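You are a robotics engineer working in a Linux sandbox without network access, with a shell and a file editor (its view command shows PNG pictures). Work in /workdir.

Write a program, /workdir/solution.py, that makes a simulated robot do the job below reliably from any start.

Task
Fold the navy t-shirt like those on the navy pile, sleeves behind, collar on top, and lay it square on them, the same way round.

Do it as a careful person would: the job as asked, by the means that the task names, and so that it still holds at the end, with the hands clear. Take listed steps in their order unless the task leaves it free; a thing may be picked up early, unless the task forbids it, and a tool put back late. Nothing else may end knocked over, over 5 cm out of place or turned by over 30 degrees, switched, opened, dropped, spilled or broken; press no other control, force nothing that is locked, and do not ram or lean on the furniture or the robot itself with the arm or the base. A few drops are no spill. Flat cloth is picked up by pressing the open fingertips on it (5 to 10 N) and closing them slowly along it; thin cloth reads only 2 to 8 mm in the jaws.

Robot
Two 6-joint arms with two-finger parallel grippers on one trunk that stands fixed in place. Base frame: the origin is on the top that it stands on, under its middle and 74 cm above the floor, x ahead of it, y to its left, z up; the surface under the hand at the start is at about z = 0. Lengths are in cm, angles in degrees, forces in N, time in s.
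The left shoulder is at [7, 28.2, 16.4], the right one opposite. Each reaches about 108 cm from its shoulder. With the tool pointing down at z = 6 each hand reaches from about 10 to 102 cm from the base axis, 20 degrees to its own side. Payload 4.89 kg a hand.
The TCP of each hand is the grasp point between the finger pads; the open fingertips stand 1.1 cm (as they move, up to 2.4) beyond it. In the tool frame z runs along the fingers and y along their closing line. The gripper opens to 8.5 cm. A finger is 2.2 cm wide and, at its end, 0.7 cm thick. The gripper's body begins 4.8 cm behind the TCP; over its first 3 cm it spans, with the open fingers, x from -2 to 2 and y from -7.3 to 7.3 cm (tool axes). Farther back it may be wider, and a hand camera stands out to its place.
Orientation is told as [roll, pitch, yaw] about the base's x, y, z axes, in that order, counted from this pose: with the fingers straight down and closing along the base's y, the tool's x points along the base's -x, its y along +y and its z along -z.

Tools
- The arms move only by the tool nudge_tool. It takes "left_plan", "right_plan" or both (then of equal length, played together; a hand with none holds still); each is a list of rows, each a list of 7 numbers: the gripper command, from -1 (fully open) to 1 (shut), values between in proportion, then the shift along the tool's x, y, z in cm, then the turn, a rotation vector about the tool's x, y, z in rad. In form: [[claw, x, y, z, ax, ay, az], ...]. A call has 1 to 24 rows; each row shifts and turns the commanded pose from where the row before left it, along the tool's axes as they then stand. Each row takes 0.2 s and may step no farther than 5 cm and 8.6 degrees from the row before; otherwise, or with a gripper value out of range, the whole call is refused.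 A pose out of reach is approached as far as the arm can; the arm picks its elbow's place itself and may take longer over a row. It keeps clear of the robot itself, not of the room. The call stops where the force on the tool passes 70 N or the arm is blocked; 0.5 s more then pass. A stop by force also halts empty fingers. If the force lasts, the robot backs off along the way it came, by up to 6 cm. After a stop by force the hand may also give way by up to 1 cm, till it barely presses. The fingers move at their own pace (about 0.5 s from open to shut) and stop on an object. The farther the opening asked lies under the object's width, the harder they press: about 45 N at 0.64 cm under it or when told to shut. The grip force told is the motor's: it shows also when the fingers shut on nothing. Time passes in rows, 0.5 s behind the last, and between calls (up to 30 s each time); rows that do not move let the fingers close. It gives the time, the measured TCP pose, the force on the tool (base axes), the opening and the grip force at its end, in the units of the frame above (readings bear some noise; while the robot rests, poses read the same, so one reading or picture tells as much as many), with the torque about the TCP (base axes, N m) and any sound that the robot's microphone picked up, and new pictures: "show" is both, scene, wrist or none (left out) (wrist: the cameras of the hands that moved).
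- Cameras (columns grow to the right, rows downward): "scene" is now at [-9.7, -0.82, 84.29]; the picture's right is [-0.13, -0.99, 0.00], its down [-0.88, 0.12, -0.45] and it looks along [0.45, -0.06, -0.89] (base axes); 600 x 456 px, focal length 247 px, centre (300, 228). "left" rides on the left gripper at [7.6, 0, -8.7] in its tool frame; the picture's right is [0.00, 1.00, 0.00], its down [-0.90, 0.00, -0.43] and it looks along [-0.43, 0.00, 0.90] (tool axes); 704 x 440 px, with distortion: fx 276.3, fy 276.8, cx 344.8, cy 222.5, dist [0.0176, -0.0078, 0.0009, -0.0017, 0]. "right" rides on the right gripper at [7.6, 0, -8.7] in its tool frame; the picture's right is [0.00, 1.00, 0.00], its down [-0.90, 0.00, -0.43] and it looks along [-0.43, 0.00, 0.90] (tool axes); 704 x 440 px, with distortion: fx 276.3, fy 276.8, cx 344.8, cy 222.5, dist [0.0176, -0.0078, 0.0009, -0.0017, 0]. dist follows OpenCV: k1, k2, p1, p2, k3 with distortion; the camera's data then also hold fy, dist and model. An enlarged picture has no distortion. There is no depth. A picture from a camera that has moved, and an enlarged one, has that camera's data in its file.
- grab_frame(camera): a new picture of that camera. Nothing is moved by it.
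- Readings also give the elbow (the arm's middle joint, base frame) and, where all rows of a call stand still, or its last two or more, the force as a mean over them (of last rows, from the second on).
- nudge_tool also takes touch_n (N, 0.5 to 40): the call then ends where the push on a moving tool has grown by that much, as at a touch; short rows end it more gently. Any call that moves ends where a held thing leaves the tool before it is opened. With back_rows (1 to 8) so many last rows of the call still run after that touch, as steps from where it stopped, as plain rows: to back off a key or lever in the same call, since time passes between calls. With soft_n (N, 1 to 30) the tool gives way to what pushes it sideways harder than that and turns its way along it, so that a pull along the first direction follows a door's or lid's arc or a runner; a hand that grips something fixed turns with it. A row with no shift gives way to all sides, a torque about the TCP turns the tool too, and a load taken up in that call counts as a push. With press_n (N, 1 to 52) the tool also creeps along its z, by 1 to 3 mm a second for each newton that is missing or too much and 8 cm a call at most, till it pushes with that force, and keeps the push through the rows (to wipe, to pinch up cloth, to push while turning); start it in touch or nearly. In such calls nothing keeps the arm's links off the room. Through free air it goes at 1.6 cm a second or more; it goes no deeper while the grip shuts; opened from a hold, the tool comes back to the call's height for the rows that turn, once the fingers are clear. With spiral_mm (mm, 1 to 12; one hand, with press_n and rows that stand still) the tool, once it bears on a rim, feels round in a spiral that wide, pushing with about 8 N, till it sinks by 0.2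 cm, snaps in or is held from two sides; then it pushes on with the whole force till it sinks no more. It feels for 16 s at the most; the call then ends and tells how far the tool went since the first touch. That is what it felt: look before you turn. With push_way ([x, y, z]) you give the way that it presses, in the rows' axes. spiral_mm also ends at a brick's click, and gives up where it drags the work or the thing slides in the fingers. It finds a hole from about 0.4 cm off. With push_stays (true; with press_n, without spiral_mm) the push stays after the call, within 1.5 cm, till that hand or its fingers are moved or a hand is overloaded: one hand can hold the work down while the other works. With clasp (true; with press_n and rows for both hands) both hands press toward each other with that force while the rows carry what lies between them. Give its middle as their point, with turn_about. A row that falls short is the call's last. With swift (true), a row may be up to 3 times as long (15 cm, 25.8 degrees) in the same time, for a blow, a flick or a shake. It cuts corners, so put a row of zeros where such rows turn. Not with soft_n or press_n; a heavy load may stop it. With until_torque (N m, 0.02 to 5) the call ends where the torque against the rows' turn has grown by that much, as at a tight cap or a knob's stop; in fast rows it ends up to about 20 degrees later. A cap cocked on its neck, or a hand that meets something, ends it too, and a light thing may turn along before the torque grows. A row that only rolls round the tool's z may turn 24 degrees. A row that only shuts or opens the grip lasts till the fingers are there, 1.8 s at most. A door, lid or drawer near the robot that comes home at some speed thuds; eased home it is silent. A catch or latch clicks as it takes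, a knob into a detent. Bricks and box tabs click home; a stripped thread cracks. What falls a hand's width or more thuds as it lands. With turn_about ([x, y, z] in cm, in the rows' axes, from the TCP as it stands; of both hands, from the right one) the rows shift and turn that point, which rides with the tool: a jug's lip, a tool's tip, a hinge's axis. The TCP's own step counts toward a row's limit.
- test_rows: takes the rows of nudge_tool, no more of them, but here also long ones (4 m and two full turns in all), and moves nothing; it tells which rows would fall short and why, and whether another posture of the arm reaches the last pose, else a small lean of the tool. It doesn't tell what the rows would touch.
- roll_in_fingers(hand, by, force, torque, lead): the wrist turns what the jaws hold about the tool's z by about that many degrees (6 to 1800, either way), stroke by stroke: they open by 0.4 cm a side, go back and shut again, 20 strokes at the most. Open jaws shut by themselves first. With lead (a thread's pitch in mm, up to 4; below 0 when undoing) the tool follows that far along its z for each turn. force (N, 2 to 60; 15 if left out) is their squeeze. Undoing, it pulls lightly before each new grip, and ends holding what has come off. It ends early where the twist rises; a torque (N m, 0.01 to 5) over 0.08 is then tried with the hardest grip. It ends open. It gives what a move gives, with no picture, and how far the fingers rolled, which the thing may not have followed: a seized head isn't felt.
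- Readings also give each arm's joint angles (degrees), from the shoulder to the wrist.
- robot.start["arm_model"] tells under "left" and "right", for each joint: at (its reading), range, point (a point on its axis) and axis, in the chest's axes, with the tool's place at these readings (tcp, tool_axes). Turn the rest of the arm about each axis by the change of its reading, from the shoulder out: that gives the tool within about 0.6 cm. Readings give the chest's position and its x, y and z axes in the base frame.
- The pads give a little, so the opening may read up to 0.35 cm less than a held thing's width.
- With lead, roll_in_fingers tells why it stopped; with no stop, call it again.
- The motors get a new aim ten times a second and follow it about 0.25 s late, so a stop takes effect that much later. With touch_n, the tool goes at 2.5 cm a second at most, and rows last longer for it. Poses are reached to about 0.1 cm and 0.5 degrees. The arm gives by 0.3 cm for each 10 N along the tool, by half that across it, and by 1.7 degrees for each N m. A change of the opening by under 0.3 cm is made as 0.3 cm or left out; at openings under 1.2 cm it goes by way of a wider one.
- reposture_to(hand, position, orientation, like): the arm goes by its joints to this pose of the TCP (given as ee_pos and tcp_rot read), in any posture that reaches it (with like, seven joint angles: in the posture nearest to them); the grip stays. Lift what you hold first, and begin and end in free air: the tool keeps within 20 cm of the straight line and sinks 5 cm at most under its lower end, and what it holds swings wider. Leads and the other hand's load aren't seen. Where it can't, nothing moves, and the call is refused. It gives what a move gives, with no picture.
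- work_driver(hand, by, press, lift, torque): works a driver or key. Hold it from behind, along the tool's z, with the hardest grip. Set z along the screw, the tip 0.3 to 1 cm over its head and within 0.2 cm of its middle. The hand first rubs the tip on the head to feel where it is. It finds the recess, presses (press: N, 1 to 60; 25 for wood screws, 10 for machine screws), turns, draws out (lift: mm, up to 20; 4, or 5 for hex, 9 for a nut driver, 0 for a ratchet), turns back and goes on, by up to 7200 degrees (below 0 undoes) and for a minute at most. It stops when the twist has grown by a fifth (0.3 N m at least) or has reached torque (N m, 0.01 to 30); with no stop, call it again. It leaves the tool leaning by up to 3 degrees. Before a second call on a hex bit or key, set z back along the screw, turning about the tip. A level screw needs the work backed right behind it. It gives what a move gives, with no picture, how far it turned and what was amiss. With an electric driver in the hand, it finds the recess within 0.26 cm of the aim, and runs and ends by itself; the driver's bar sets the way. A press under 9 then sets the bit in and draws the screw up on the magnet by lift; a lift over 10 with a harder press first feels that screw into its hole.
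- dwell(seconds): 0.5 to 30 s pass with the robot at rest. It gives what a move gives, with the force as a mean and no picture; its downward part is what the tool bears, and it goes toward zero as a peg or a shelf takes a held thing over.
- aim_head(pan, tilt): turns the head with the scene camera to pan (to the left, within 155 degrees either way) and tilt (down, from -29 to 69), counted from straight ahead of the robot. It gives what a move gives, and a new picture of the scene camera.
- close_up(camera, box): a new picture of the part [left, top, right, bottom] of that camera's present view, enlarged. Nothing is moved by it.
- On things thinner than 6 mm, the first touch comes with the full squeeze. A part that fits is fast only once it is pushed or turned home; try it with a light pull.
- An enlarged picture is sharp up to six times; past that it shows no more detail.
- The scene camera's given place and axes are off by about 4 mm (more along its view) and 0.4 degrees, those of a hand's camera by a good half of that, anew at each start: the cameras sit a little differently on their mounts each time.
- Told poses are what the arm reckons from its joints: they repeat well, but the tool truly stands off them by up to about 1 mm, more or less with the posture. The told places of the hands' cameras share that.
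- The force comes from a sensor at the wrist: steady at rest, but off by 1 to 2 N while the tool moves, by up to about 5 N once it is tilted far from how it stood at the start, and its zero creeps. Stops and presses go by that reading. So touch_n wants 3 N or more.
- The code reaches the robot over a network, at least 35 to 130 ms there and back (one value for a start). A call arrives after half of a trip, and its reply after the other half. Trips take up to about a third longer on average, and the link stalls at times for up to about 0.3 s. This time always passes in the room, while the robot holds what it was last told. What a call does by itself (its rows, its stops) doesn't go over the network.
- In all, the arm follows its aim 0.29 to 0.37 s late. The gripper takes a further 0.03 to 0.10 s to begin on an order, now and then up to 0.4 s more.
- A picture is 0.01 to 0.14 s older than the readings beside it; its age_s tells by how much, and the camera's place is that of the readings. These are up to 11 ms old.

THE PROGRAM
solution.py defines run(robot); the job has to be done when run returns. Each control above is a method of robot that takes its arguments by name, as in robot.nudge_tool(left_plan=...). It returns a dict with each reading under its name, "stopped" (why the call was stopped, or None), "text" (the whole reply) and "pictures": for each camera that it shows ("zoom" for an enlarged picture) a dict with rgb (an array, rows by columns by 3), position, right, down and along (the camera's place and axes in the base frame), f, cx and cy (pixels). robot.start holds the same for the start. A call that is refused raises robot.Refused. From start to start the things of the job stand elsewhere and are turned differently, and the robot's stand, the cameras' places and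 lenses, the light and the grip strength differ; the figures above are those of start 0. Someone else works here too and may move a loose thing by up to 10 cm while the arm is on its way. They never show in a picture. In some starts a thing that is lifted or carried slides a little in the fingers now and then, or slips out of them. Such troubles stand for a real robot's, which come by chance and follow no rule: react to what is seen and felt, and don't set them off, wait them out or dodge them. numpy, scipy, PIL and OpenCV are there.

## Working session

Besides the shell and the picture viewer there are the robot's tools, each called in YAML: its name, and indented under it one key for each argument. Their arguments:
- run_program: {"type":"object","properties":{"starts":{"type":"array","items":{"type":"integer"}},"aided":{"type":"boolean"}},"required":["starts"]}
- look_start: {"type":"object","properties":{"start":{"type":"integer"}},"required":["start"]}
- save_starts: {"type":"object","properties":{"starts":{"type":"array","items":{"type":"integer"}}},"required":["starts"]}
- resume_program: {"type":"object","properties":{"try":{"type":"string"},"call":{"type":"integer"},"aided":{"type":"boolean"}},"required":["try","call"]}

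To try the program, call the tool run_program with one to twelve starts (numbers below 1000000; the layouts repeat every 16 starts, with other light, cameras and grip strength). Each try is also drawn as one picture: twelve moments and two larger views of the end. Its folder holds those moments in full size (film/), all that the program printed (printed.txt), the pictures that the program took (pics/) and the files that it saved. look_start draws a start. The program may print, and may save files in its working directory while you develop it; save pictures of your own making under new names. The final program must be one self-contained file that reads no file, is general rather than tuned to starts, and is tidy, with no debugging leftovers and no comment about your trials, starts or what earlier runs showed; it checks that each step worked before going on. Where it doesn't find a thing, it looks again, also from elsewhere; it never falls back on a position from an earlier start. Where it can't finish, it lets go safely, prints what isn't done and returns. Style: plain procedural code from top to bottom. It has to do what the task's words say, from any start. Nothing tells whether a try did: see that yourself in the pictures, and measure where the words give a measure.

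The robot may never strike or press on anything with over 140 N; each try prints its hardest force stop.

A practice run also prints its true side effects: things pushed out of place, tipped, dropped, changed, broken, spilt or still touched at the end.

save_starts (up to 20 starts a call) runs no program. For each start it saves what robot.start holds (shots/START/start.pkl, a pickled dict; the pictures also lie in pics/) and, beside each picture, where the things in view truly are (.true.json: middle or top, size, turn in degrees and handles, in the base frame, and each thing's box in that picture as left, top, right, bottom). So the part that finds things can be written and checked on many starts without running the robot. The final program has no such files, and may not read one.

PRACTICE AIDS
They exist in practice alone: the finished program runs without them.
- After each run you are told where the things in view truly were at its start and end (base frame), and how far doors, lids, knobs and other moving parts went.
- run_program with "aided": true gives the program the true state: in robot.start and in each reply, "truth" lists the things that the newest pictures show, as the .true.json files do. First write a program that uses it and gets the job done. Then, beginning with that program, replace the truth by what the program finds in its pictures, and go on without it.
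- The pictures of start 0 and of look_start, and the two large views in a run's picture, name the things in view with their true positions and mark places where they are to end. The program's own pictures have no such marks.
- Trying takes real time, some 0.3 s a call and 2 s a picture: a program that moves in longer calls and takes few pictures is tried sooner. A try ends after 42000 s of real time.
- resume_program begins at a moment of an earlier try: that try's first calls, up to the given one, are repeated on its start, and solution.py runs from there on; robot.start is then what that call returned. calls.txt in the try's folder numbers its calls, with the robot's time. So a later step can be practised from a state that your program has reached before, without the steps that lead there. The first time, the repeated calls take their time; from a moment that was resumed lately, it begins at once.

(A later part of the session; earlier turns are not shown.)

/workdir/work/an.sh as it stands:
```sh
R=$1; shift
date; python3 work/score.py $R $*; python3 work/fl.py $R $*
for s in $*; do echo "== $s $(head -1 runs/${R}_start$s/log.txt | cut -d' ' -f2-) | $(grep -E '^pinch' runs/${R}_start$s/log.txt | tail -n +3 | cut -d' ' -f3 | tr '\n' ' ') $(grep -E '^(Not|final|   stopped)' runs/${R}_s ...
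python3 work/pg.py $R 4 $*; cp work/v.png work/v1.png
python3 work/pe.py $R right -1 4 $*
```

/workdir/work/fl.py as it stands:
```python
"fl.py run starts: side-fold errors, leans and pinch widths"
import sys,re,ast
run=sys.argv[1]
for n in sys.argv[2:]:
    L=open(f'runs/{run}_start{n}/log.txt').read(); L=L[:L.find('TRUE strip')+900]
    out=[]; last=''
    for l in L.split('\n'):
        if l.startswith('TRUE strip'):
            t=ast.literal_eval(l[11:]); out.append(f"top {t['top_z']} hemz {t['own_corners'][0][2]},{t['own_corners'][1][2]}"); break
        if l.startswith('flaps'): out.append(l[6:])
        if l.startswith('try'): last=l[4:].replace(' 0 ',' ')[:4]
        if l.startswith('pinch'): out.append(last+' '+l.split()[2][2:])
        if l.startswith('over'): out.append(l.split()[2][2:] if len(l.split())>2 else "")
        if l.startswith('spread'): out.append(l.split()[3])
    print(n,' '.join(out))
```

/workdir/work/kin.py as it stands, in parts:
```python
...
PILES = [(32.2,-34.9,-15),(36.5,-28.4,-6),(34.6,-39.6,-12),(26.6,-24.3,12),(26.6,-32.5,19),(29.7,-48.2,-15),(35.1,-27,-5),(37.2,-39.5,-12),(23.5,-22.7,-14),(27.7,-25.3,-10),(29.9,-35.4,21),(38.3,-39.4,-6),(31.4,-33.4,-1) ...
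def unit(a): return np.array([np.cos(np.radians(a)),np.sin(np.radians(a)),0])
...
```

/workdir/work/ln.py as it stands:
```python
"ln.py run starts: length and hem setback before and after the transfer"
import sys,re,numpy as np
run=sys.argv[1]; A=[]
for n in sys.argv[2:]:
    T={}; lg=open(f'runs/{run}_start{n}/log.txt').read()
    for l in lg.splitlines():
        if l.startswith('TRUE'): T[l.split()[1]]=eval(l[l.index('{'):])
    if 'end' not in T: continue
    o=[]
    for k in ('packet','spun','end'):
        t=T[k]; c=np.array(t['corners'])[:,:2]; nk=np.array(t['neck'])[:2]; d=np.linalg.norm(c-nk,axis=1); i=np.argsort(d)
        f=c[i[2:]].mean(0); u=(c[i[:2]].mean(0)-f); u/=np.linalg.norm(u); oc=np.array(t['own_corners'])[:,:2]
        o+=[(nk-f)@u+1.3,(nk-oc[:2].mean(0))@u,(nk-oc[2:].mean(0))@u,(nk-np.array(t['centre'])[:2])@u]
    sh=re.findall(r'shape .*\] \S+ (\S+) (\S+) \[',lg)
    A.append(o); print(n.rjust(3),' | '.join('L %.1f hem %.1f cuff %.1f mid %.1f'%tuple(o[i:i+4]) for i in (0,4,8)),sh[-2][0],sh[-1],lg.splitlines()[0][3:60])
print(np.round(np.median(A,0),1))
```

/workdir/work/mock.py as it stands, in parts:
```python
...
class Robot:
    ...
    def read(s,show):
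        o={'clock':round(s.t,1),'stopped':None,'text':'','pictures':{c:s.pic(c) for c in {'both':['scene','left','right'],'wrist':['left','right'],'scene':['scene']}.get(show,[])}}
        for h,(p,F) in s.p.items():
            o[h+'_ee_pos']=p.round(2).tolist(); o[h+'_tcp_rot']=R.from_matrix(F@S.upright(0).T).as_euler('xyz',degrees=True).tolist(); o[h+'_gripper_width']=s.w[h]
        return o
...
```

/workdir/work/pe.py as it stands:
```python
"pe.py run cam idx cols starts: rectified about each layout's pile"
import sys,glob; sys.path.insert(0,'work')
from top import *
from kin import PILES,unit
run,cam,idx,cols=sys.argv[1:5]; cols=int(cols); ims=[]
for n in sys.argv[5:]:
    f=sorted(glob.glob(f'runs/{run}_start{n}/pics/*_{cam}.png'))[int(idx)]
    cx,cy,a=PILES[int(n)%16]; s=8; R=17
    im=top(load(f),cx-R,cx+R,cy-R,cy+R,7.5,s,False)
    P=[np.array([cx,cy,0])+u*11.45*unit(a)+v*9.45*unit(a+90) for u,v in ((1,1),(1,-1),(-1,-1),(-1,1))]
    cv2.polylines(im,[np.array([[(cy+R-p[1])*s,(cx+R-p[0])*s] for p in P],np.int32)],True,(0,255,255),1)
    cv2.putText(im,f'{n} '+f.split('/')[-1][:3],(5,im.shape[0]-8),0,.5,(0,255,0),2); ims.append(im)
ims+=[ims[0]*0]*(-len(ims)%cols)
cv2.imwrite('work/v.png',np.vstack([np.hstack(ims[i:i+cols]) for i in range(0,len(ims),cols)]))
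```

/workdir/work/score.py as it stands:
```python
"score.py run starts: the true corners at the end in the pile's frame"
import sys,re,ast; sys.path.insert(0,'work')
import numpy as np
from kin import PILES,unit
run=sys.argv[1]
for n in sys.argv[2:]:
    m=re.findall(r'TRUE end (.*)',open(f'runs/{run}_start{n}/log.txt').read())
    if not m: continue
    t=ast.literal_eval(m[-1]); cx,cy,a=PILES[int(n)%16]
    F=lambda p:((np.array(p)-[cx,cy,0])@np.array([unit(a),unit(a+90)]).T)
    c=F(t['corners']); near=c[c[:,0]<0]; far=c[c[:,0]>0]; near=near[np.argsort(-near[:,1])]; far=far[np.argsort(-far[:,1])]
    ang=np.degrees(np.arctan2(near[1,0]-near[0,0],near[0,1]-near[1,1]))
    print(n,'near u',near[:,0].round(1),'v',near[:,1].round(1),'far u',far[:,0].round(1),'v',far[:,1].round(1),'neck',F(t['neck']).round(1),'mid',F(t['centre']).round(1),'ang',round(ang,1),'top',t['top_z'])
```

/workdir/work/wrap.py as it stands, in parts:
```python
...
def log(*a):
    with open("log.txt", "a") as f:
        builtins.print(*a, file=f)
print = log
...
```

run_program:
  starts: [1,3,5,7,9,12,11,14,16,18,26,29]
  aided: true

```text
start 1: the program ran to its end; ended at 138 s after 70 calls; force stops 0; side effects: none; picture: runs/025_start1/film.png
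truly, at the start (base frame, cm): navy t-shirt middle [38.1, 12.0, 0.2], its own corners (two of the hem, then the upper outer ends) [[15.0, -4.7, 0.2], [15.0, 28.6, 0.2], [49.6, 37.2, 0.3], [49.6, -13.2, 0.3]], the middle of its top edge [58.4, 12.0, 0.2], 100% lying open; mailing bags pack middle [62.5, 55.0, 1.8], turned -90.0 degrees; folded red t-shirt middle [36.5, 50.8, 3.1], turned -89.0 degrees; folded red t-shirt middle [36.9, 50.1, 1.0], turned -91.0 degrees; tissue paper pack middle [62.5, -31.0, 1.8], turned -90.0 degrees; folded navy t-shirt middle [36.5, -28.4, 5.2], turned -96.0 degrees; folded navy t-shirt middle [36.3, -28.8, 3.1], turned -95.0 degrees; folded navy t-shirt middle [36.8, -29.6, 1.0], turned -98.0 degrees
truly, at the end (base frame, cm): navy t-shirt middle [35.4, -28.7, 7.3], its own corners (two of the hem, then the upper outer ends) [[45.5, -26.0, 7.1], [44.3, -34.3, 6.9], [38.0, -24.8, 7.6], [38.3, -33.9, 7.2]], the middle of its top edge [46.7, -29.2, 6.4], 28% lying open; folded navy t-shirt middle [36.5, -28.4, 5.2], turned -96.0 degrees; folded navy t-shirt middle [36.3, -28.8, 3.1], turned -95.0 degrees; folded navy t-shirt middle [36.8, -29.6, 1.0], turned -98.0 degrees; tissue paper pack middle [62.5, -31.0, 1.8], turned -90.0 degrees

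start 3: the program ran to its end; ended at 139 s after 70 calls; force stops 0; side effects: none; picture: runs/025_start3/film.png
truly, at the start (base frame, cm): navy t-shirt middle [38.1, 12.0, 0.2], its own corners (two of the hem, then the upper outer ends) [[15.0, -4.7, 0.2], [15.0, 28.6, 0.2], [49.6, 37.2, 0.3], [49.6, -13.2, 0.3]], the middle of its top edge [58.4, 12.0, 0.2], 100% lying open; mailing bags pack middle [62.5, 55.0, 1.8], turned -90.0 degrees; folded red t-shirt middle [36.5, 50.8, 3.1], turned -89.0 degrees; tissue paper pack middle [62.5, -31.0, 1.8], turned -90.0 degrees; folded red t-shirt middle [36.9, 50.1, 1.0], turned -91.0 degrees; folded navy t-shirt middle [26.6, -24.3, 5.2], turned -78.0 degrees; folded navy t-shirt middle [26.6, -23.9, 3.1], turned -77.0 degrees; folded navy t-shirt middle [27.3, -24.2, 1.0], turned -80.0 degrees
truly, at the end (base frame, cm): navy t-shirt middle [24.6, -24.7, 7.6], its own corners (two of the hem, then the upper outer ends) [[32.7, -19.4, 7.2], [33.0, -27.2, 6.8], [25.8, -20.5, 7.8], [28.7, -29.0, 7.2]], the middle of its top edge [36.0, -22.1, 6.4], 27% lying open; folded navy t-shirt middle [26.6, -24.3, 5.2], turned -78.0 degrees; folded navy t-shirt middle [26.6, -23.9, 3.1], turned -77.0 degrees; folded navy t-shirt middle [27.3, -24.2, 1.0], turned -80.0 degrees; tissue paper pack middle [62.5, -31.0, 1.8], turned -90.0 degrees

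start 5: the program ran to its end; ended at 124 s after 65 calls; force stops 0; side effects: none; picture: runs/025_start5/film.png
truly, at the start (base frame, cm): navy t-shirt middle [38.1, -8.0, 0.2], its own corners (two of the hem, then the upper outer ends) [[15.0, -24.7, 0.2], [15.0, 8.6, 0.2], [49.6, 17.2, 0.3], [49.6, -33.2, 0.3]], the middle of its top edge [58.4, -8.0, 0.2], 100% lying open; mailing bags pack middle [62.5, 35.0, 1.8], turned -90.0 degrees; tissue paper pack middle [62.5, -51.0, 1.8], turned -90.0 degrees; folded navy t-shirt middle [29.7, -48.2, 5.2], turned -105.0 degrees; folded navy t-shirt middle [29.4, -48.6, 3.1], turned -103.0 degrees; folded navy t-shirt middle [29.9, -49.1, 1.0], turned -106.0 degrees; folded red t-shirt middle [36.5, 30.8, 3.1], turned -89.0 degrees; folded red t-shirt middle [36.9, 30.1, 1.0], turned -91.0 degrees
truly, at the end (base frame, cm): navy t-shirt middle [29.4, -49.2, 7.4], its own corners (two of the hem, then the upper outer ends) [[39.5, -47.3, 7.3], [37.1, -53.3, 7.6], [29.7, -45.6, 8.0], [31.2, -54.1, 7.2]], the middle of its top edge [40.0, -51.0, 6.5], 27% lying open; folded navy t-shirt middle [29.7, -48.2, 5.2], turned -105.0 degrees; folded navy t-shirt middle [29.4, -48.6, 3.1], turned -103.0 degrees; folded navy t-shirt middle [29.9, -49.1, 1.0], turned -106.0 degrees; tissue paper pack middle [62.5, -51.0, 1.8], turned -90.0 degrees; microfibre lens cloth middle [28.1, -91.2, 16.1], its own corners [[18.3, -82.8, 16.2], [19.6, -100.5, 16.1], [37.3, -99.3, 16.2], [36.0, -81.7, 16.1]], 100% lying open

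start 7: the program ran to its end; ended at 157 s after 76 calls; force stops 0; side effects: none; picture: runs/025_start7/film.png
truly, at the start (base frame, cm): navy t-shirt middle [38.1, 2.0, 0.2], its own corners (two of the hem, then the upper outer ends) [[15.0, -14.7, 0.2], [15.0, 18.6, 0.2], [49.6, 27.2, 0.3], [49.6, -23.2, 0.3]], the middle of its top edge [58.4, 2.0, 0.2], 100% lying open; tissue paper pack middle [62.5, -41.0, 1.8], turned -90.0 degrees; folded navy t-shirt middle [37.2, -39.5, 5.2], turned -102.0 degrees; folded navy t-shirt middle [37.0, -40.1, 3.1], turned -101.0 degrees; folded navy t-shirt middle [37.4, -40.6, 1.0], turned -104.0 degrees; folded red t-shirt middle [36.5, 40.8, 3.1], turned -89.0 degrees; folded red t-shirt middle [36.9, 40.1, 1.0], turned -91.0 degrees; mailing bags pack middle [62.5, 45.0, 1.8], turned -90.0 degrees
truly, at the end (base frame, cm): navy t-shirt middle [34.8, -39.8, 7.5], its own corners (two of the hem, then the upper outer ends) [[44.8, -36.9, 6.5], [41.9, -44.1, 7.2], [37.1, -36.0, 8.1], [38.7, -43.5, 7.0]], the middle of its top edge [46.1, -41.9, 6.4], 28% lying open; folded navy t-shirt middle [37.2, -39.5, 5.2], turned -102.0 degrees; folded navy t-shirt middle [37.0, -40.1, 3.1], turned -101.0 degrees; folded navy t-shirt middle [37.4, -40.6, 1.0], turned -104.0 degrees; lens cleaner pump middle [61.8, -77.0, 28.0], slid to -0.0 (shut 0.0, open 0.6); tissue paper pack middle [62.5, -41.0, 1.8], turned -90.0 degrees
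truly, parts that move: lens cleaner pump slides from 0 (shut) to 6 (open) mm: -0 at the start, -0 to -0 on the way, -0 at the end

start 9: the program ran to its end; ended at 131 s after 68 calls; force stops 0; side effects: none; picture: runs/025_start9/film.png
truly, at the start (base frame, cm): navy t-shirt middle [38.1, 12.0, 0.2], its own corners (two of the hem, then the upper outer ends) [[15.0, -4.7, 0.2], [15.0, 28.6, 0.2], [49.6, 37.2, 0.3], [49.6, -13.2, 0.3]], the middle of its top edge [58.4, 12.0, 0.2], 100% lying open; folded red t-shirt middle [36.5, 50.8, 3.1], turned -89.0 degrees; mailing bags pack middle [62.5, 55.0, 1.8], turned -90.0 degrees; folded red t-shirt middle [36.9, 50.1, 1.0], turned -91.0 degrees; tissue paper pack middle [62.5, -31.0, 1.8], turned -90.0 degrees; folded navy t-shirt middle [27.7, -25.3, 5.2], turned -100.0 degrees; folded navy t-shirt middle [27.5, -25.9, 3.1], turned -99.0 degrees
truly, at the end (base frame, cm): navy t-shirt middle [26.8, -26.0, 7.4], its own corners (two of the hem, then the upper outer ends) [[37.0, -23.4, 7.3], [35.7, -30.0, 7.8], [27.8, -22.6, 7.8], [28.5, -30.9, 7.2]], the middle of its top edge [37.7, -27.3, 6.8], 27% lying open; folded navy t-shirt middle [27.7, -25.3, 5.2], turned -100.0 degrees; folded navy t-shirt middle [27.5, -25.9, 3.1], turned -99.0 degrees; folded navy t-shirt middle [28.0, -26.5, 1.0], turned -102.0 degrees; tissue paper pack middle [62.5, -31.0, 1.8], turned -90.0 degrees

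start 12: the program ran to its end; ended at 151 s after 71 calls; force stops 0; side effects: none; picture: runs/025_start12/film.png
truly, at the start (base frame, cm): navy t-shirt middle [33.1, 7.0, 0.2], its own corners (two of the hem, then the upper outer ends) [[10.0, -9.7, 0.2], [10.0, 23.6, 0.2], [44.6, 32.2, 0.3], [44.6, -18.2, 0.3]], the middle of its top edge [53.4, 7.0, 0.2], 100% lying open; folded red t-shirt middle [31.5, 45.8, 3.1], turned -89.0 degrees; mailing bags pack middle [57.5, 50.0, 1.8], turned -90.0 degrees; folded red t-shirt middle [31.9, 45.1, 1.0], turned -91.0 degrees; tissue paper pack middle [57.5, -36.0, 1.8], turned -90.0 degrees; folded navy t-shirt middle [31.4, -33.4, 5.2], turned -91.0 degrees; folded navy t-shirt middle [31.4, -33.4, 3.1], turned -90.0 degrees; folded navy t-shirt middle [31.8, -34.1, 1.0], turned -92.0 degrees
truly, at the end (base frame, cm): navy t-shirt middle [29.9, -33.1, 7.5], its own corners (two of the hem, then the upper outer ends) [[39.9, -30.4, 7.4], [37.9, -37.9, 7.4], [32.7, -29.3, 7.9], [32.2, -38.2, 7.7]], the middle of its top edge [40.9, -34.4, 6.4], 27% lying open; folded navy t-shirt middle [31.4, -33.4, 5.2], turned -91.0 degrees; folded navy t-shirt middle [31.4, -33.4, 3.1], turned -90.0 degrees; folded navy t-shirt middle [31.8, -34.1, 1.0], turned -92.0 degrees; tissue paper pack middle [57.5, -36.0, 1.8], turned -90.0 degrees; lens cleaner pump middle [56.8, -72.0, 28.0], slid to -0.0 (shut 0.0, open 0.6); lens cleaner bottle middle [56.8, -72.0, 21.4], turned -70.0 degrees
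truly, parts that move: lens cleaner pump slides from 0 (shut) to 6 (open) mm: -0 at the start, -0 to -0 on the way, -0 at the end

start 11: the program ran to its end; ended at 146 s after 69 calls; force stops 0; side effects: none; picture: runs/025_start11/film.png
truly, at the start (base frame, cm): navy t-shirt middle [38.1, -3.0, 0.2], its own corners (two of the hem, then the upper outer ends) [[15.0, -19.7, 0.2], [15.0, 13.6, 0.2], [49.6, 22.2, 0.3], [49.6, -28.2, 0.3]], the middle of its top edge [58.4, -3.0, 0.2], 100% lying open; folded navy t-shirt middle [38.3, -39.4, 5.2], turned -96.0 degrees; mailing bags pack middle [62.5, 40.0, 1.8], turned -90.0 degrees; folded navy t-shirt middle [38.1, -39.9, 3.1], turned -95.0 degrees; folded navy t-shirt middle [38.6, -40.7, 1.0], turned -98.0 degrees; tissue paper pack middle [62.5, -46.0, 1.8], turned -90.0 degrees; folded red t-shirt middle [36.5, 35.8, 3.1], turned -89.0 degrees; folded red t-shirt middle [36.9, 35.1, 1.0], turned -91.0 degrees
truly, at the end (base frame, cm): navy t-shirt middle [38.1, -39.4, 7.3], its own corners (two of the hem, then the upper outer ends) [[47.1, -36.4, 7.1], [46.5, -46.5, 7.4], [40.4, -35.0, 7.7], [41.0, -44.3, 6.8]], the middle of its top edge [49.4, -41.5, 6.3], 29% lying open; folded navy t-shirt middle [38.3, -39.5, 5.2], turned -96.0 degrees; folded navy t-shirt middle [38.1, -39.9, 3.1], turned -95.0 degrees; folded navy t-shirt middle [38.6, -40.7, 1.0], turned -98.0 degrees; tissue paper pack middle [62.5, -46.0, 1.8], turned -90.0 degrees

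start 14: the program ran to its end; ended at 146 s after 73 calls; force stops 0; side effects: none; picture: runs/025_start14/film.png
truly, at the start (base frame, cm): navy t-shirt middle [38.1, 12.0, 0.2], its own corners (two of the hem, then the upper outer ends) [[15.0, -4.7, 0.2], [15.0, 28.6, 0.2], [49.6, 37.2, 0.3], [49.6, -13.2, 0.3]], the middle of its top edge [58.4, 12.0, 0.2], 100% lying open; folded red t-shirt middle [36.5, 50.8, 3.1], turned -89.0 degrees; mailing bags pack middle [62.5, 55.0, 1.8], turned -90.0 degrees; folded red t-shirt middle [36.9, 50.1, 1.0], turned -91.0 degrees; tissue paper pack middle [62.5, -31.0, 1.8], turned -90.0 degrees; folded navy t-shirt middle [24.2, -20.6, 5.2], turned -109.0 degrees; folded navy t-shirt middle [23.9, -20.7, 3.1], turned -108.0 degrees
truly, at the end (base frame, cm): navy t-shirt middle [23.2, -20.3, 7.3], its own corners (two of the hem, then the upper outer ends) [[33.8, -20.9, 7.7], [30.3, -26.7, 7.1], [24.3, -16.9, 7.6], [24.7, -26.4, 7.2]], the middle of its top edge [33.6, -23.7, 6.9], 27% lying open; folded navy t-shirt middle [24.2, -20.6, 5.2], turned -109.0 degrees; folded navy t-shirt middle [23.9, -20.7, 3.1], turned -108.0 degrees; folded navy t-shirt middle [24.3, -21.2, 1.0], turned -110.0 degrees; folded red t-shirt middle [36.5, 50.8, 3.1], turned -89.0 degrees; tissue paper pack middle [62.5, -31.0, 1.8], turned -90.0 degrees; folded red t-shirt middle [36.9, 50.1, 1.0], turned -91.0 degrees

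start 16: the program ran to its end; ended at 157 s after 73 calls; force stops 0; side effects: none; picture: runs/025_start16/film.png
truly, at the start (base frame, cm): navy t-shirt middle [38.1, 2.0, 0.2], its own corners (two of the hem, then the upper outer ends) [[15.0, -14.7, 0.2], [15.0, 18.6, 0.2], [49.6, 27.2, 0.3], [49.6, -23.2, 0.3]], the middle of its top edge [58.4, 2.0, 0.2], 100% lying open; mailing bags pack middle [62.5, 45.0, 1.8], turned -90.0 degrees; tissue paper pack middle [62.5, -41.0, 1.8], turned -90.0 degrees; folded red t-shirt middle [36.5, 40.8, 3.1], turned -89.0 degrees; folded navy t-shirt middle [32.2, -34.9, 5.2], turned -105.0 degrees; folded red t-shirt middle [36.9, 40.1, 1.0], turned -91.0 degrees; folded navy t-shirt middle [32.0, -35.4, 3.1], turned -103.0 degrees
truly, at the end (base frame, cm): navy t-shirt middle [29.9, -34.7, 7.4], its own corners (two of the hem, then the upper outer ends) [[40.9, -31.4, 6.7], [37.9, -39.3, 7.2], [31.5, -31.7, 7.6], [33.3, -38.7, 7.0]], the middle of its top edge [41.2, -37.4, 6.4], 29% lying open; folded navy t-shirt middle [32.3, -34.9, 5.2], turned -104.0 degrees; folded navy t-shirt middle [32.0, -35.4, 3.1], turned -103.0 degrees; folded navy t-shirt middle [32.4, -35.9, 1.0], turned -106.0 degrees; tissue paper pack middle [62.5, -41.0, 1.8], turned -90.0 degrees

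start 18: the program ran to its end; ended at 145 s after 66 calls; force stops 0; side effects: none; picture: runs/025_start18/film.png
truly, at the start (base frame, cm): navy t-shirt middle [38.1, 2.0, 0.2], its own corners (two of the hem, then the upper outer ends) [[15.0, -14.7, 0.2], [15.0, 18.6, 0.2], [49.6, 27.2, 0.3], [49.6, -23.2, 0.3]], the middle of its top edge [58.4, 2.0, 0.2], 100% lying open; tissue paper pack middle [62.5, -41.0, 1.8], turned -90.0 degrees; mailing bags pack middle [62.5, 45.0, 1.8], turned -90.0 degrees; folded red t-shirt middle [36.5, 40.8, 3.1], turned -89.0 degrees; folded red t-shirt middle [36.9, 40.1, 1.0], turned -91.0 degrees; folded navy t-shirt middle [34.6, -39.6, 5.2], turned -102.0 degrees; folded navy t-shirt middle [34.4, -40.2, 3.1], turned -101.0 degrees; folded navy t-shirt middle [34.8, -40.7, 1.0], turned -103.0 degrees
truly, at the end (base frame, cm): navy t-shirt middle [32.9, -39.7, 7.3], its own corners (two of the hem, then the upper outer ends) [[44.2, -36.4, 7.5], [41.7, -45.3, 7.7], [34.1, -36.4, 7.5], [34.9, -44.7, 7.3]], the middle of its top edge [43.2, -42.1, 7.0], 28% lying open; folded navy t-shirt middle [34.6, -39.6, 5.2], turned -102.0 degrees; folded navy t-shirt middle [34.4, -40.2, 3.1], turned -101.0 degrees; folded navy t-shirt middle [34.8, -40.7, 1.0], turned -103.0 degrees; tissue paper pack middle [62.5, -41.0, 1.8], turned -90.0 degrees; lens cleaner pump middle [61.8, -77.0, 28.0], slid to -0.0 (shut 0.0, open 0.6); lens cleaner bottle middle [61.8, -77.0, 21.4], turned -70.0 degrees
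truly, parts that move: lens cleaner pump slides from 0 (shut) to 6 (open) mm: -0 at the start, -0 to -0 on the way, -0 at the end

start 26: the program ran to its end; ended at 139 s after 65 calls; force stops 0; side effects: none; picture: runs/025_start26/film.png
truly, at the start (base frame, cm): navy t-shirt middle [38.1, 2.0, 0.2], its own corners (two of the hem, then the upper outer ends) [[15.0, -14.7, 0.2], [15.0, 18.6, 0.2], [49.6, 27.2, 0.3], [49.6, -23.2, 0.3]], the middle of its top edge [58.4, 2.0, 0.2], 100% lying open; tissue paper pack middle [62.5, -41.0, 1.8], turned -90.0 degrees; folded red t-shirt middle [36.5, 40.8, 3.1], turned -89.0 degrees; folded navy t-shirt middle [29.9, -35.4, 5.2], turned -69.0 degrees; folded red t-shirt middle [36.9, 40.1, 1.0], turned -91.0 degrees; mailing bags pack middle [62.5, 45.0, 1.8], turned -90.0 degrees; folded navy t-shirt middle [29.8, -35.7, 3.1], turned -68.0 degrees; folded navy t-shirt middle [30.6, -35.8, 1.0], turned -70.0 degrees
truly, at the end (base frame, cm): navy t-shirt middle [28.6, -36.3, 7.4], its own corners (two of the hem, then the upper outer ends) [[36.3, -29.1, 7.2], [38.6, -37.6, 7.4], [26.5, -34.9, 7.6], [30.9, -38.1, 7.2]], the middle of its top edge [38.5, -32.1, 6.8], 28% lying open; folded navy t-shirt middle [29.9, -35.4, 5.2], turned -69.0 degrees; folded navy t-shirt middle [29.8, -35.7, 3.1], turned -68.0 degrees; folded navy t-shirt middle [30.6, -35.8, 1.0], turned -70.0 degrees; tissue paper pack middle [62.5, -41.0, 1.8], turned -90.0 degrees

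start 29: the program ran to its end; ended at 138 s after 68 calls; force stops 0; side effects: none; picture: runs/025_start29/film.png
truly, at the start (base frame, cm): navy t-shirt middle [38.1, 2.0, 0.2], its own corners (two of the hem, then the upper outer ends) [[15.0, -14.7, 0.2], [15.0, 18.6, 0.2], [49.6, 27.2, 0.3], [49.6, -23.2, 0.3]], the middle of its top edge [58.4, 2.0, 0.2], 100% lying open; mailing bags pack middle [62.5, 45.0, 1.8], turned -90.0 degrees; tissue paper pack middle [62.5, -41.0, 1.8], turned -90.0 degrees; folded red t-shirt middle [36.5, 40.8, 3.1], turned -89.0 degrees; folded red t-shirt middle [36.9, 40.1, 1.0], turned -91.0 degrees; folded navy t-shirt middle [32.7, -40.5, 5.2], turned -113.0 degrees
truly, at the end (base frame, cm): navy t-shirt middle [31.8, -40.5, 7.4], its own corners (two of the hem, then the upper outer ends) [[41.4, -42.1, 7.3], [38.2, -47.0, 7.2], [35.8, -37.7, 7.7], [32.7, -46.7, 7.2]], the middle of its top edge [41.2, -46.0, 6.4], 28% lying open; folded navy t-shirt middle [32.7, -40.5, 5.2], turned -113.0 degrees; folded navy t-shirt middle [32.4, -40.3, 3.1], turned -112.0 degrees; folded navy t-shirt middle [32.7, -40.8, 1.0], turned -115.0 degrees; tissue paper pack middle [62.5, -41.0, 1.8], turned -90.0 degrees
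```

```bash
cd /workdir && S="1 3 5 7 9 12 11 14 16 18 26 29"; sh work/an.sh 025 $S | cut -c1-200; python3 work/ln.py 025 $S; for s in $S; do echo "-- $s: $(grep -h -E '^collar|^pat|^no pat|Not done|end pose' runs/025_start$s/log.txt | tr '\n' ';') $(grep -h -E '^TRUE (packet|end|patted)' runs/025_start$s/log.txt | sed 's/.*top_z.: //' | tr '\n' ' ')"; done
```

```text
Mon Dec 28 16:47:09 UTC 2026
1 near u [-10.2 -11. ] v [ 8.5 -9.3] far u [10.8  8.1] v [  8.7 -10. ] neck [10.2  0.3] mid [-1.  -0.3] ang -2.4 top 9.5
3 near u [-10.4 -10.8] v [10.1 -8.5] far u [9.9 8.1] v [ 7.4 -9.2] neck [9.6 0.1] mid [-1.8 -0. ] ang -1.2 top 10.4
5 near u [-10.2  -8.3] v [  6.9 -10.6] far u [ 8.5 12.1] v [ 9.4 -7. ] neck [10.7 -0. ] mid [-0. -1.] ang 6.2 top 9.8
7 near u [-12.1 -11.3] v [  8. -11.] far u [8.2 9.5] v [ 9.  -8.8] neck [ 9.2 -0.5] mid [-2.3 -0.8] ang 2.6 top 9.9
9 near u [-10.2 -10. ] v [  8.7 -10.3] far u [9.6 9.6] v [ 8.4 -9.1] neck [10.2 -0.2] mid [-0.7 -0.8] ang 0.6 top 9.6
12 near u [ -9.4 -10.7] v [11.  -7.8] far u [11.1  8.6] v [ 7.7 -9.3] neck [10.  -0.3] mid [-1.1  0.6] ang -3.9 top 10.3
11 near u [-8.8 -9.5] v [10.1 -8.7] far u [12.4  8.6] v [  7.4 -10.6] neck [11.2 -0.8] mid [-0.1  0.1] ang -2.2 top 10.4
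14 near u [-10.  -10.5] v [10.  -8.7] far u [9.4 8.7] v [ 9.2 -9. ] neck [9.9 0.1] mid [-1. -0.] ang -1.7 top 9.7
16 near u [-10.3 -11.5] v [  8.9 -10. ] far u [8.3 9.1] v [ 9.9 -8.6] neck [ 9.6 -0.2] mid [-2.1 -0.4] ang -3.7 top 10.1
18 near u [-11.2 -10.6] v [ 9.3 -9.7] far u [8.7 8.8] v [10.1 -8.9] neck [ 9.2 -0.6] mid [-1.5 -0.3] ang 1.7 top 9.7
26 near u [-11.3 -10.9] v [ 9.1 -9.8] far u [8.6 8.7] v [ 9. -9.] neck [ 9.3 -0. ] mid [-1.5 -0.4] ang 1.0 top 9.6
29 near u [ -8.5 -10.6] v [ 9.6 -8. ] far u [11.8  8.4] v [  6.8 -10.1] neck [10.3 -1.6] mid [-0.5 -0.1] ang -6.7 top 10.0
1 [ 6.9 15.6] 33 l 0.27,0.2 0.27,0.2 z=3.19,2.52 [-0.5 -0.6] [ 6.8 16.1] 0 ri 0.31,0.37 0.27,0.37 z=2.71,2.62 [-0.5 -1. ] top 2.2 hemz 1.9,1.9
3 [ 7.1 15.8] 33 l 0.35,0.27 0.35,0.27 z=2.76,2.51 [-0.6 -0.7] [ 6.9 16.2] 0 ri 0.27,0.35 0.27,0.35 z=2.77,2.71 [-0.4 -1.2] top 2.9 hemz 1.8,1.6
5 [ 6.9 15.3] 0 le 0.36,0.28 0.36,0.28 z=2.6,2.63 [-0.3 -0.8] [ 7.  15.7] 12 r 0.39,0.36 0.36,0.36 z=2.81,2.6 [-0.6 -0.9] top 2.2 hemz 1.4,1.5
7 [ 6.9 15.6] 0 le 0.45,0.24 0.38,0.28 z=2.52,2.53 [-1.  -1.6] [ 6.3 15.1] 0 ri 0.24,0.38 0.24,0.38 z=2.7,2.58 [-1.  -0.3] top 2.3 hemz 1.3,1.6
9 [ 6.8 15.5] 33 l 0.32,0.24 0.28,0.24 z=2.7,2.53 [-1.  -0.6] [ 6.2 15.9] 0 ri 0.32,0.36 0.36,0.36 z=2.82,2.61 [-1.5 -0.7] top 2.4 hemz 1.3,1.6
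12 [ 6.9 15.5] 12 l 0.35,0.24 0.35,0.24 z=2.72,2.64 [-1.6 -0.6] [ 5.6 16. ] 0 ri 0.24,0.35 0.24,0.35 z=2.78,2.53 [-0.9 -0.8] top 2.2 hemz 1.8,1.7
11 [ 6.8 15.5] 0 le 0.4,0.32 0.4,0.32 z=2.56,2.54 [-0.5 -1.6] [ 6.7 15. ] [ 7.4 15.3] 0 ri 0.32,0.28 0.32,0.28 z=2.88,2.58 [ 0.1 -0.9] top 2.3 hemz 1.1,1.6
14 [ 6.8 15.4] 30 l 0.37,0.25 0.37,0.25 z=2.66,2.53 [-0.6 -1. ] [ 6.5 15.5] [ 6.6 15.9] 0 ri 0.28,0.4 0.28,0.4 z=2.96,2.56 [-0.4 -1.5] top 2.1 hemz 1.4,1.5
16 [ 6.8 15.4] 0 le 0.41,0.36 0.41,0.36 z=2.6,2.52 [-0.8 -1.2] [ 6.4 15.4] 0 ri 0.24,0.44 0.24,0.44 z=2.72,2.33 [-2.1 -0.1] top 2.5 hemz 1.8,1.5
18 [ 6.7 15.4] 0 le 0.38,0.29 0.38,0.29 z=2.53,2.54 [-0.5 -1.1] [ 6.6 15.5] 0 ri 0.38,0.38 0.38,0.38 z=2.76,2.8 [-0.9 -1.1] top 2.2 hemz 1.7,1.5
26 [ 6.8 15.4] 0 le 0.4,0.24 0.4,0.24 z=2.62,2.51 [-0.2 -1.1] [ 7.  15.4] 0 ri 0.28,0.32 0.28,0.32 z=2.81,2.58 [-0.8 -1. ] top 2.4 hemz 1.0,1.6
29 [ 6.7 15.3] 0 le 0.43,0.25 0.43,0.25 z=2.46,2.45 [-0.9 -0.8] [ 6.2 15.6] 0 ri 0.32,0.36 0.32,0.36 z=2.81,2.51 [-1.  -1.2] top 2.3 hemz 1.1,1.6
== 1 {'HEM_SHORT': 4.3, 'PACKET_PIN': 7.6} | w=0.31,0.31 w=0.82,0.82  final 1.1 0.3 
== 3 {'HEM_SHORT': 4.3, 'PACKET_PIN': 7.6} | w=0.35,0.32 w=1.0,0.68  final 0.9 0.8 
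== 5 {'HEM_SHORT': 4.3, 'PACKET_PIN': 7.6} | w=0.56,0.36 w=0.95,0.87  final 1.3 1.6 
== 7 {'HEM_SHORT': 4.3, 'PACKET_PIN': 7.6} | w=0.32,0.28 w=0.73,0.8  Not done: the t-shirt's collar does not lie flat 
== 9 {'HEM_SHORT': 4.3, 'PACKET_PIN': 7.6} | w=0.32,0.36 w=0.88,0.88  final 1.1 0.6 
== 12 {'HEM_SHORT': 4.3, 'PACKET_PIN': 7.6} | w=0.29,0.29 w=0.8,0.72  final 1.7 1.4 
== 11 {} | w=0.32,0.4 w=0.92,0.88  final 1.5 1.4 
== 14 {} | w=0.31,0.31 w=0.87,0.84  final 0.7 0.5 
== 16 {} | w=0.36,0.24 w=0.68,0.83  final 0.9 0.5 
== 18 {} | w=0.35,0.32 w=0.96,0.83  final 0.8 0.7 
== 26 {} | w=0.32,0.32 w=0.84,0.84  final 0.7 0.6 
== 29 {} | w=0.36,0.32 w=0.86,0.83  final 1.4 1.9 
  1 L 23.1 hem 2.9 cuff 8.6 mid 12.2 | L 22.7 hem 2.9 cuff 8.6 mid 12.0 | L 22.1 hem 1.7 cuff 8.5 mid 11.2 24.0 ('22.3', '19.0') 'HEM_SHORT': 4.3, 'PACKET_PIN': 7.6}
  3 L 23.7 hem 4.4 cuff 8.6 mid 12.7 | L 23.7 hem 4.5 cuff 8.6 mid 12.6 | L 21.5 hem 3.2 cuff 8.9 mid 11.4 24.9 ('20.8', '18.4') 'HEM_SHORT': 4.3, 'PACKET_PIN': 7.6}
  5 L 23.1 hem 2.6 cuff 8.7 mid 12.0 | L 23.0 hem 2.7 cuff 8.7 mid 11.9 | L 21.3 hem 1.8 cuff 9.6 mid 10.7 23.4 ('21.8', '18.0') 'HEM_SHORT': 4.3, 'PACKET_PIN': 7.6}
  7 L 23.7 hem 4.3 cuff 8.4 mid 12.7 | L 23.6 hem 4.3 cuff 8.5 mid 12.5 | L 22.2 hem 2.9 cuff 8.4 mid 11.5 21.8 ('21.9', '19.3') 'HEM_SHORT': 4.3, 'PACKET_PIN': 7.6}
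  9 L 23.0 hem 2.5 cuff 8.9 mid 12.2 | L 22.9 hem 2.5 cuff 8.8 mid 12.0 | L 21.6 hem 1.4 cuff 9.5 mid 10.9 23.8 ('21.5', '18.7') 'HEM_SHORT': 4.3, 'PACKET_PIN': 7.6}
 12 L 23.5 hem 3.7 cuff 8.8 mid 12.5 | L 23.5 hem 3.8 cuff 8.7 mid 12.5 | L 21.4 hem 2.3 cuff 8.6 mid 11.1 24.8 ('21.1', '19.3') {'HEM_SHORT': 4.3, 'PACKET_PIN': 7.6}
 11 L 23.4 hem 3.0 cuff 8.4 mid 12.1 | L 23.3 hem 3.0 cuff 8.3 mid 12.0 | L 21.8 hem 2.5 cuff 8.8 mid 11.4 23.9 ('22.3', '20.1') {}
 14 L 23.2 hem 3.2 cuff 9.2 mid 12.2 | L 23.0 hem 3.2 cuff 9.0 mid 12.1 | L 21.5 hem 1.4 cuff 9.2 mid 10.9 23.4 ('21.5', '18.9') {}
 16 L 23.4 hem 3.9 cuff 8.8 mid 12.6 | L 23.0 hem 3.7 cuff 8.6 mid 12.3 | L 21.7 hem 2.4 cuff 9.2 mid 11.7 22.0 ('21.9', '19.7') {}
 18 L 23.2 hem 2.6 cuff 8.4 mid 12.1 | L 23.1 hem 2.5 cuff 8.3 mid 11.9 | L 21.4 hem 0.7 cuff 9.0 mid 10.7 23.8 ('21.1', '19.2') {}
 26 L 23.2 hem 3.6 cuff 9.0 mid 12.2 | L 23.1 hem 3.5 cuff 8.8 mid 12.1 | L 21.7 hem 1.5 cuff 10.8 mid 10.8 23.5 ('21.0', '19.0') {}
 29 L 23.3 hem 3.3 cuff 8.5 mid 12.3 | L 23.0 hem 3.2 cuff 8.4 mid 12.1 | L 21.4 hem 2.3 cuff 8.0 mid 10.9 23.5 ('21.8', '18.9') {}
[23.3  3.2  8.7 12.2 23.   3.2  8.6 12.1 21.6  2.   9.  11. ]
-- 1: end pose 0;end pose 0;collar 0.09;pat 0 t=134.0 w=2.04,1.97 z=9.58,9.68 ; 4.2} 9.5} 9.1} 
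-- 3: end pose 0;end pose 0;collar 0.27;pat 20 t=134.0 w=2.0,2.05 z=9.9,11.37 ; 3.3} 10.4} 10.2} 
-- 5: end pose 15;end pose 15;collar 0.3;no pat; 3.8} 9.8} 
-- 7: end pose 15;end pose 15;collar 0.4;collar 0.39;collar 0.38;Not done: the t-shirt's collar does not lie flat; 3.8} 9.9} 9.9} 9.9} 
-- 9: end pose 0;end pose 0;collar 0.16;pat 0 t=127.0 w=2.04,1.96 z=9.61,9.54 ; 4.1} 9.6} 9.5} 
-- 12: end pose 0;end pose 0;collar 0.16;pat 20 t=146.8 w=2.03,2.0 z=9.83,10.03 ; 4.2} 10.3} 9.8} 
-- 11: end pose 0;end pose 0;collar 0.23;pat 0 t=141.8 w=1.96,1.96 z=9.52,9.82 ; 3.1} 10.4} 9.4} 
-- 14: end pose 0;end pose 0;collar 0.16;pat 0 t=141.5 w=2.01,2.05 z=9.83,11.59 ; 3.2} 9.7} 9.7} 
-- 16: end pose 0;end pose 0;collar 0.34;collar 0.32;pat 20 t=152.7 w=2.04,1.96 z=9.83,9.74 ; 4.8} 10.1} 10.1} 9.3} 
-- 18: end pose 0;end pose 0;collar 0.23;pat 20 t=139.5 w=2.05,1.95 z=9.83,10.0 ; 3.2} 9.7} 9.3} 
-- 26: end pose 0;end pose 0;collar 0.29;pat 0 t=133.4 w=1.93,2.04 z=19.63,18.74 ; 3.6} 9.6} 9.6} 
-- 29: end pose 15;end pose 15;collar 0.19;pat 20 t=133.5 w=1.94,2.05 z=9.71,9.81 ; 3.7} 10.0} 9.5} 
```

View /workdir/work/v.png

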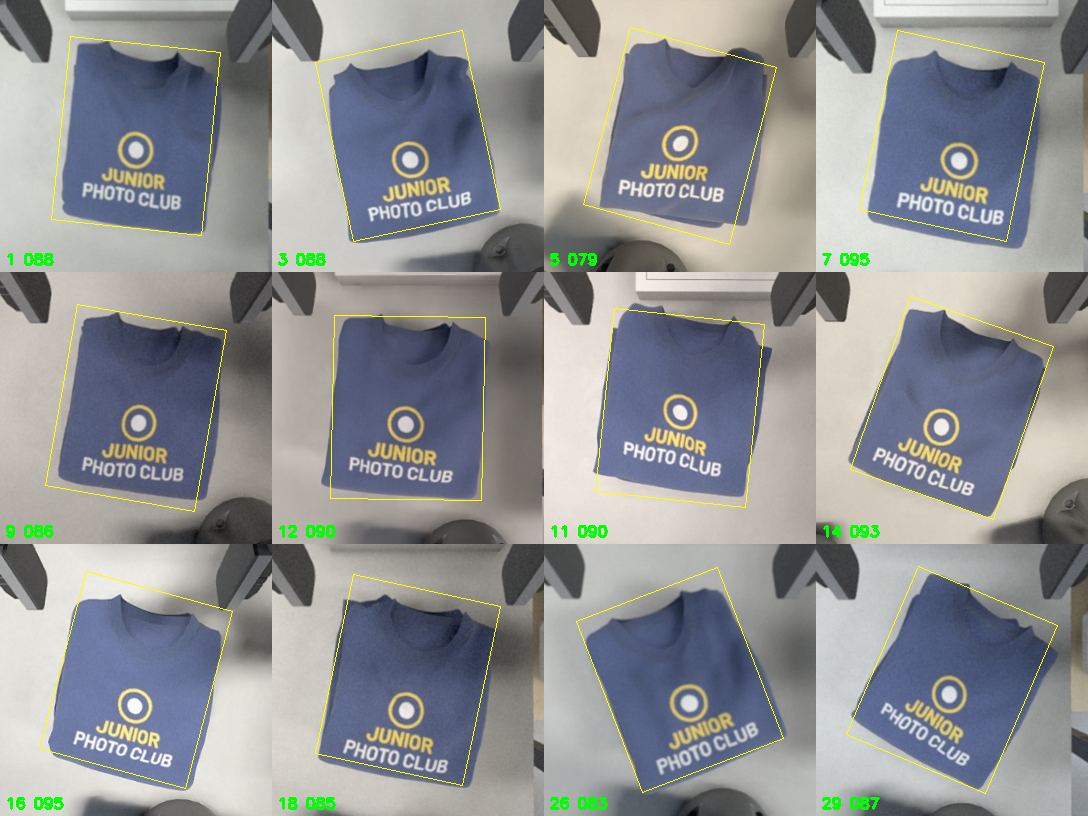

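```bash
cd /workdir && cat > work/st.py <<'EOF'
"st.py run tags starts: true corners in the pile's frame at the tagged moments"
import sys,re,ast; sys.path.insert(0,'work')
import numpy as np
from kin import PILES,unit
run,tags=sys.argv[1],sys.argv[2].split(',')
for n in sys.argv[3:]:
    lg=open(f'runs/{run}_start{n}/log.txt').read(); cx,cy,a=PILES[int(n)%16]
    F=lambda p:((np.array(p)-[cx,cy,0])@np.array([unit(a),unit(a+90)]).T)
    print(n,lg.splitlines()[0][len(n):110])
    for l in lg.splitlines():
        w=l.split()
        if w[0]=='TRUE' and w[1] in tags:
            t=ast.literal_eval(l[l.index('{'):]); c=F(t['corners']); c=c[np.argsort(c[:,0])]; near,far=c[:2],c[2:]
            near=near[np.argsort(-near[:,1])]; far=far[np.argsort(-far[:,1])]
            f=lambda v:' '.join('%5.1f'%x for x in v)
            print('   %-7s near u'%w[1],f(near[:,0]),'v',f(near[:,1]),'| far u',f(far[:,0]),'v',f(far[:,1]),'| neck',f(F(t['neck'])),'z',t['neck'][2],'top',t['top_z'])
EOF
python3 work/st.py 025 end,patted 1 3 9 12 11 14 16 18 29; grep -h -E "^(touch|spread)" runs/025_start{5,11,29,12,1,9,14,18}/log.txt | grep -A1 touch | grep -v '^--' | paste - -
```

```text
1  {'HEM_SHORT': 4.3, 'PACKET_PIN': 7.6}
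   end     near u -10.2 -11.0 v   8.5  -9.3 | far u  10.8   8.1 v   8.7 -10.0 | neck  10.2   0.3 z 6.4 top 9.5
   patted  near u -10.1 -11.2 v   8.5  -9.3 | far u  10.6   8.1 v   8.5 -10.0 | neck  10.2   0.3 z 6.4 top 9.1
3  {'HEM_SHORT': 4.3, 'PACKET_PIN': 7.6}
   end     near u -10.4 -10.8 v  10.1  -8.5 | far u   9.9   8.1 v   7.4  -9.2 | neck   9.6   0.1 z 6.4 top 10.4
   patted  near u -10.8 -10.8 v   9.9  -8.8 | far u   9.6   8.0 v   7.7  -9.2 | neck   9.7   0.2 z 6.4 top 10.2
9  {'HEM_SHORT': 4.3, 'PACKET_PIN': 7.6}
   end     near u -10.2 -10.0 v   8.7 -10.3 | far u   9.6   9.6 v   8.4  -9.1 | neck  10.2  -0.2 z 6.8 top 9.6
   patted  near u -10.3 -10.2 v   8.4 -10.2 | far u   9.5   9.6 v   8.4  -9.1 | neck  10.2  -0.2 z 6.8 top 9.5
12  {'HEM_SHORT': 4.3, 'PACKET_PIN': 7.6}
   end     near u  -9.4 -10.7 v  11.0  -7.8 | far u  11.1   8.6 v   7.7  -9.3 | neck  10.0  -0.3 z 6.4 top 10.3
   patted  near u -10.0 -11.4 v  10.7  -8.1 | far u  10.2   8.0 v   8.1 -10.0 | neck   9.5  -0.8 z 6.4 top 9.8
11  {}
   end     near u  -8.8  -9.5 v  10.1  -8.7 | far u  12.4   8.6 v   7.4 -10.6 | neck  11.2  -0.8 z 6.3 top 10.4
   patted  near u  -9.0 -10.0 v   9.7  -8.8 | far u  12.1   8.6 v   7.3 -10.7 | neck  11.3  -0.9 z 6.3 top 9.4
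14  {}
   end     near u -10.0 -10.5 v  10.0  -8.7 | far u   9.4   8.7 v   9.2  -9.0 | neck   9.9   0.1 z 6.9 top 9.7
   patted  near u -10.1 -10.5 v  10.0  -8.7 | far u   9.4   8.7 v   9.2  -9.0 | neck   9.9   0.1 z 6.9 top 9.7
16  {}
   end     near u -10.3 -11.5 v   8.9 -10.0 | far u   8.3   8.8 v   9.8  -8.9 | neck   9.6  -0.2 z 6.4 top 10.1
   end     near u -10.3 -11.5 v   8.9 -10.0 | far u   8.3   9.1 v   9.9  -8.6 | neck   9.6  -0.2 z 6.4 top 10.1
   patted  near u -10.6 -11.7 v   8.7 -10.2 | far u   7.7   9.0 v  10.1  -8.7 | neck   9.3  -0.1 z 6.4 top 9.3
18  {}
   end     near u -11.2 -10.6 v   9.3  -9.7 | far u   8.7   8.8 v  10.1  -8.9 | neck   9.2  -0.6 z 7.0 top 9.7
   patted  near u -11.3 -11.2 v   9.1  -9.8 | far u   8.6   8.7 v  10.1  -8.9 | neck   8.9  -0.7 z 7.0 top 9.3
29  {}
   end     near u  -8.5 -10.6 v   9.6  -8.0 | far u  11.8   8.4 v   6.8 -10.1 | neck  10.3  -1.6 z 6.4 top 10.0
   patted  near u  -8.8 -11.3 v  10.0  -8.2 | far u  11.0   8.1 v   7.7 -10.6 | neck  10.0  -1.7 z 6.4 top 9.5
touch t=109.3 w=0.84,0.84 z=10.17,10.56 	spread t=117.5 w=7.03,7.03 z=8.79,9.56 
touch t=116.5 w=0.88,0.84 z=10.16,10.13 	spread t=125.1 w=7.0,7.04 z=8.89,9.05 
touch t=108.6 w=0.79,0.79 z=10.1,10.2 	spread t=117.7 w=7.13,7.09 z=8.81,9.13 
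touch t=121.4 w=0.67,0.51 z=10.28,10.15 	spread t=130.0 w=7.07,7.07 z=8.95,9.36 
touch t=109.1 w=0.75,0.82 z=10.25,9.94 	spread t=117.4 w=7.04,7.07 z=8.97,9.03 
touch t=102.9 w=0.84,0.84 z=10.25,10.22 	spread t=111.4 w=7.08,7.04 z=9.1,9.15 
touch t=117.8 w=0.81,0.81 z=10.68,10.57 	spread t=126.1 w=7.01,7.04 z=10.07,9.53 
touch t=112.9 w=0.9,0.8 z=10.44,10.3 	spread t=122.9 w=7.04,7.07 z=9.0,9.31 
```

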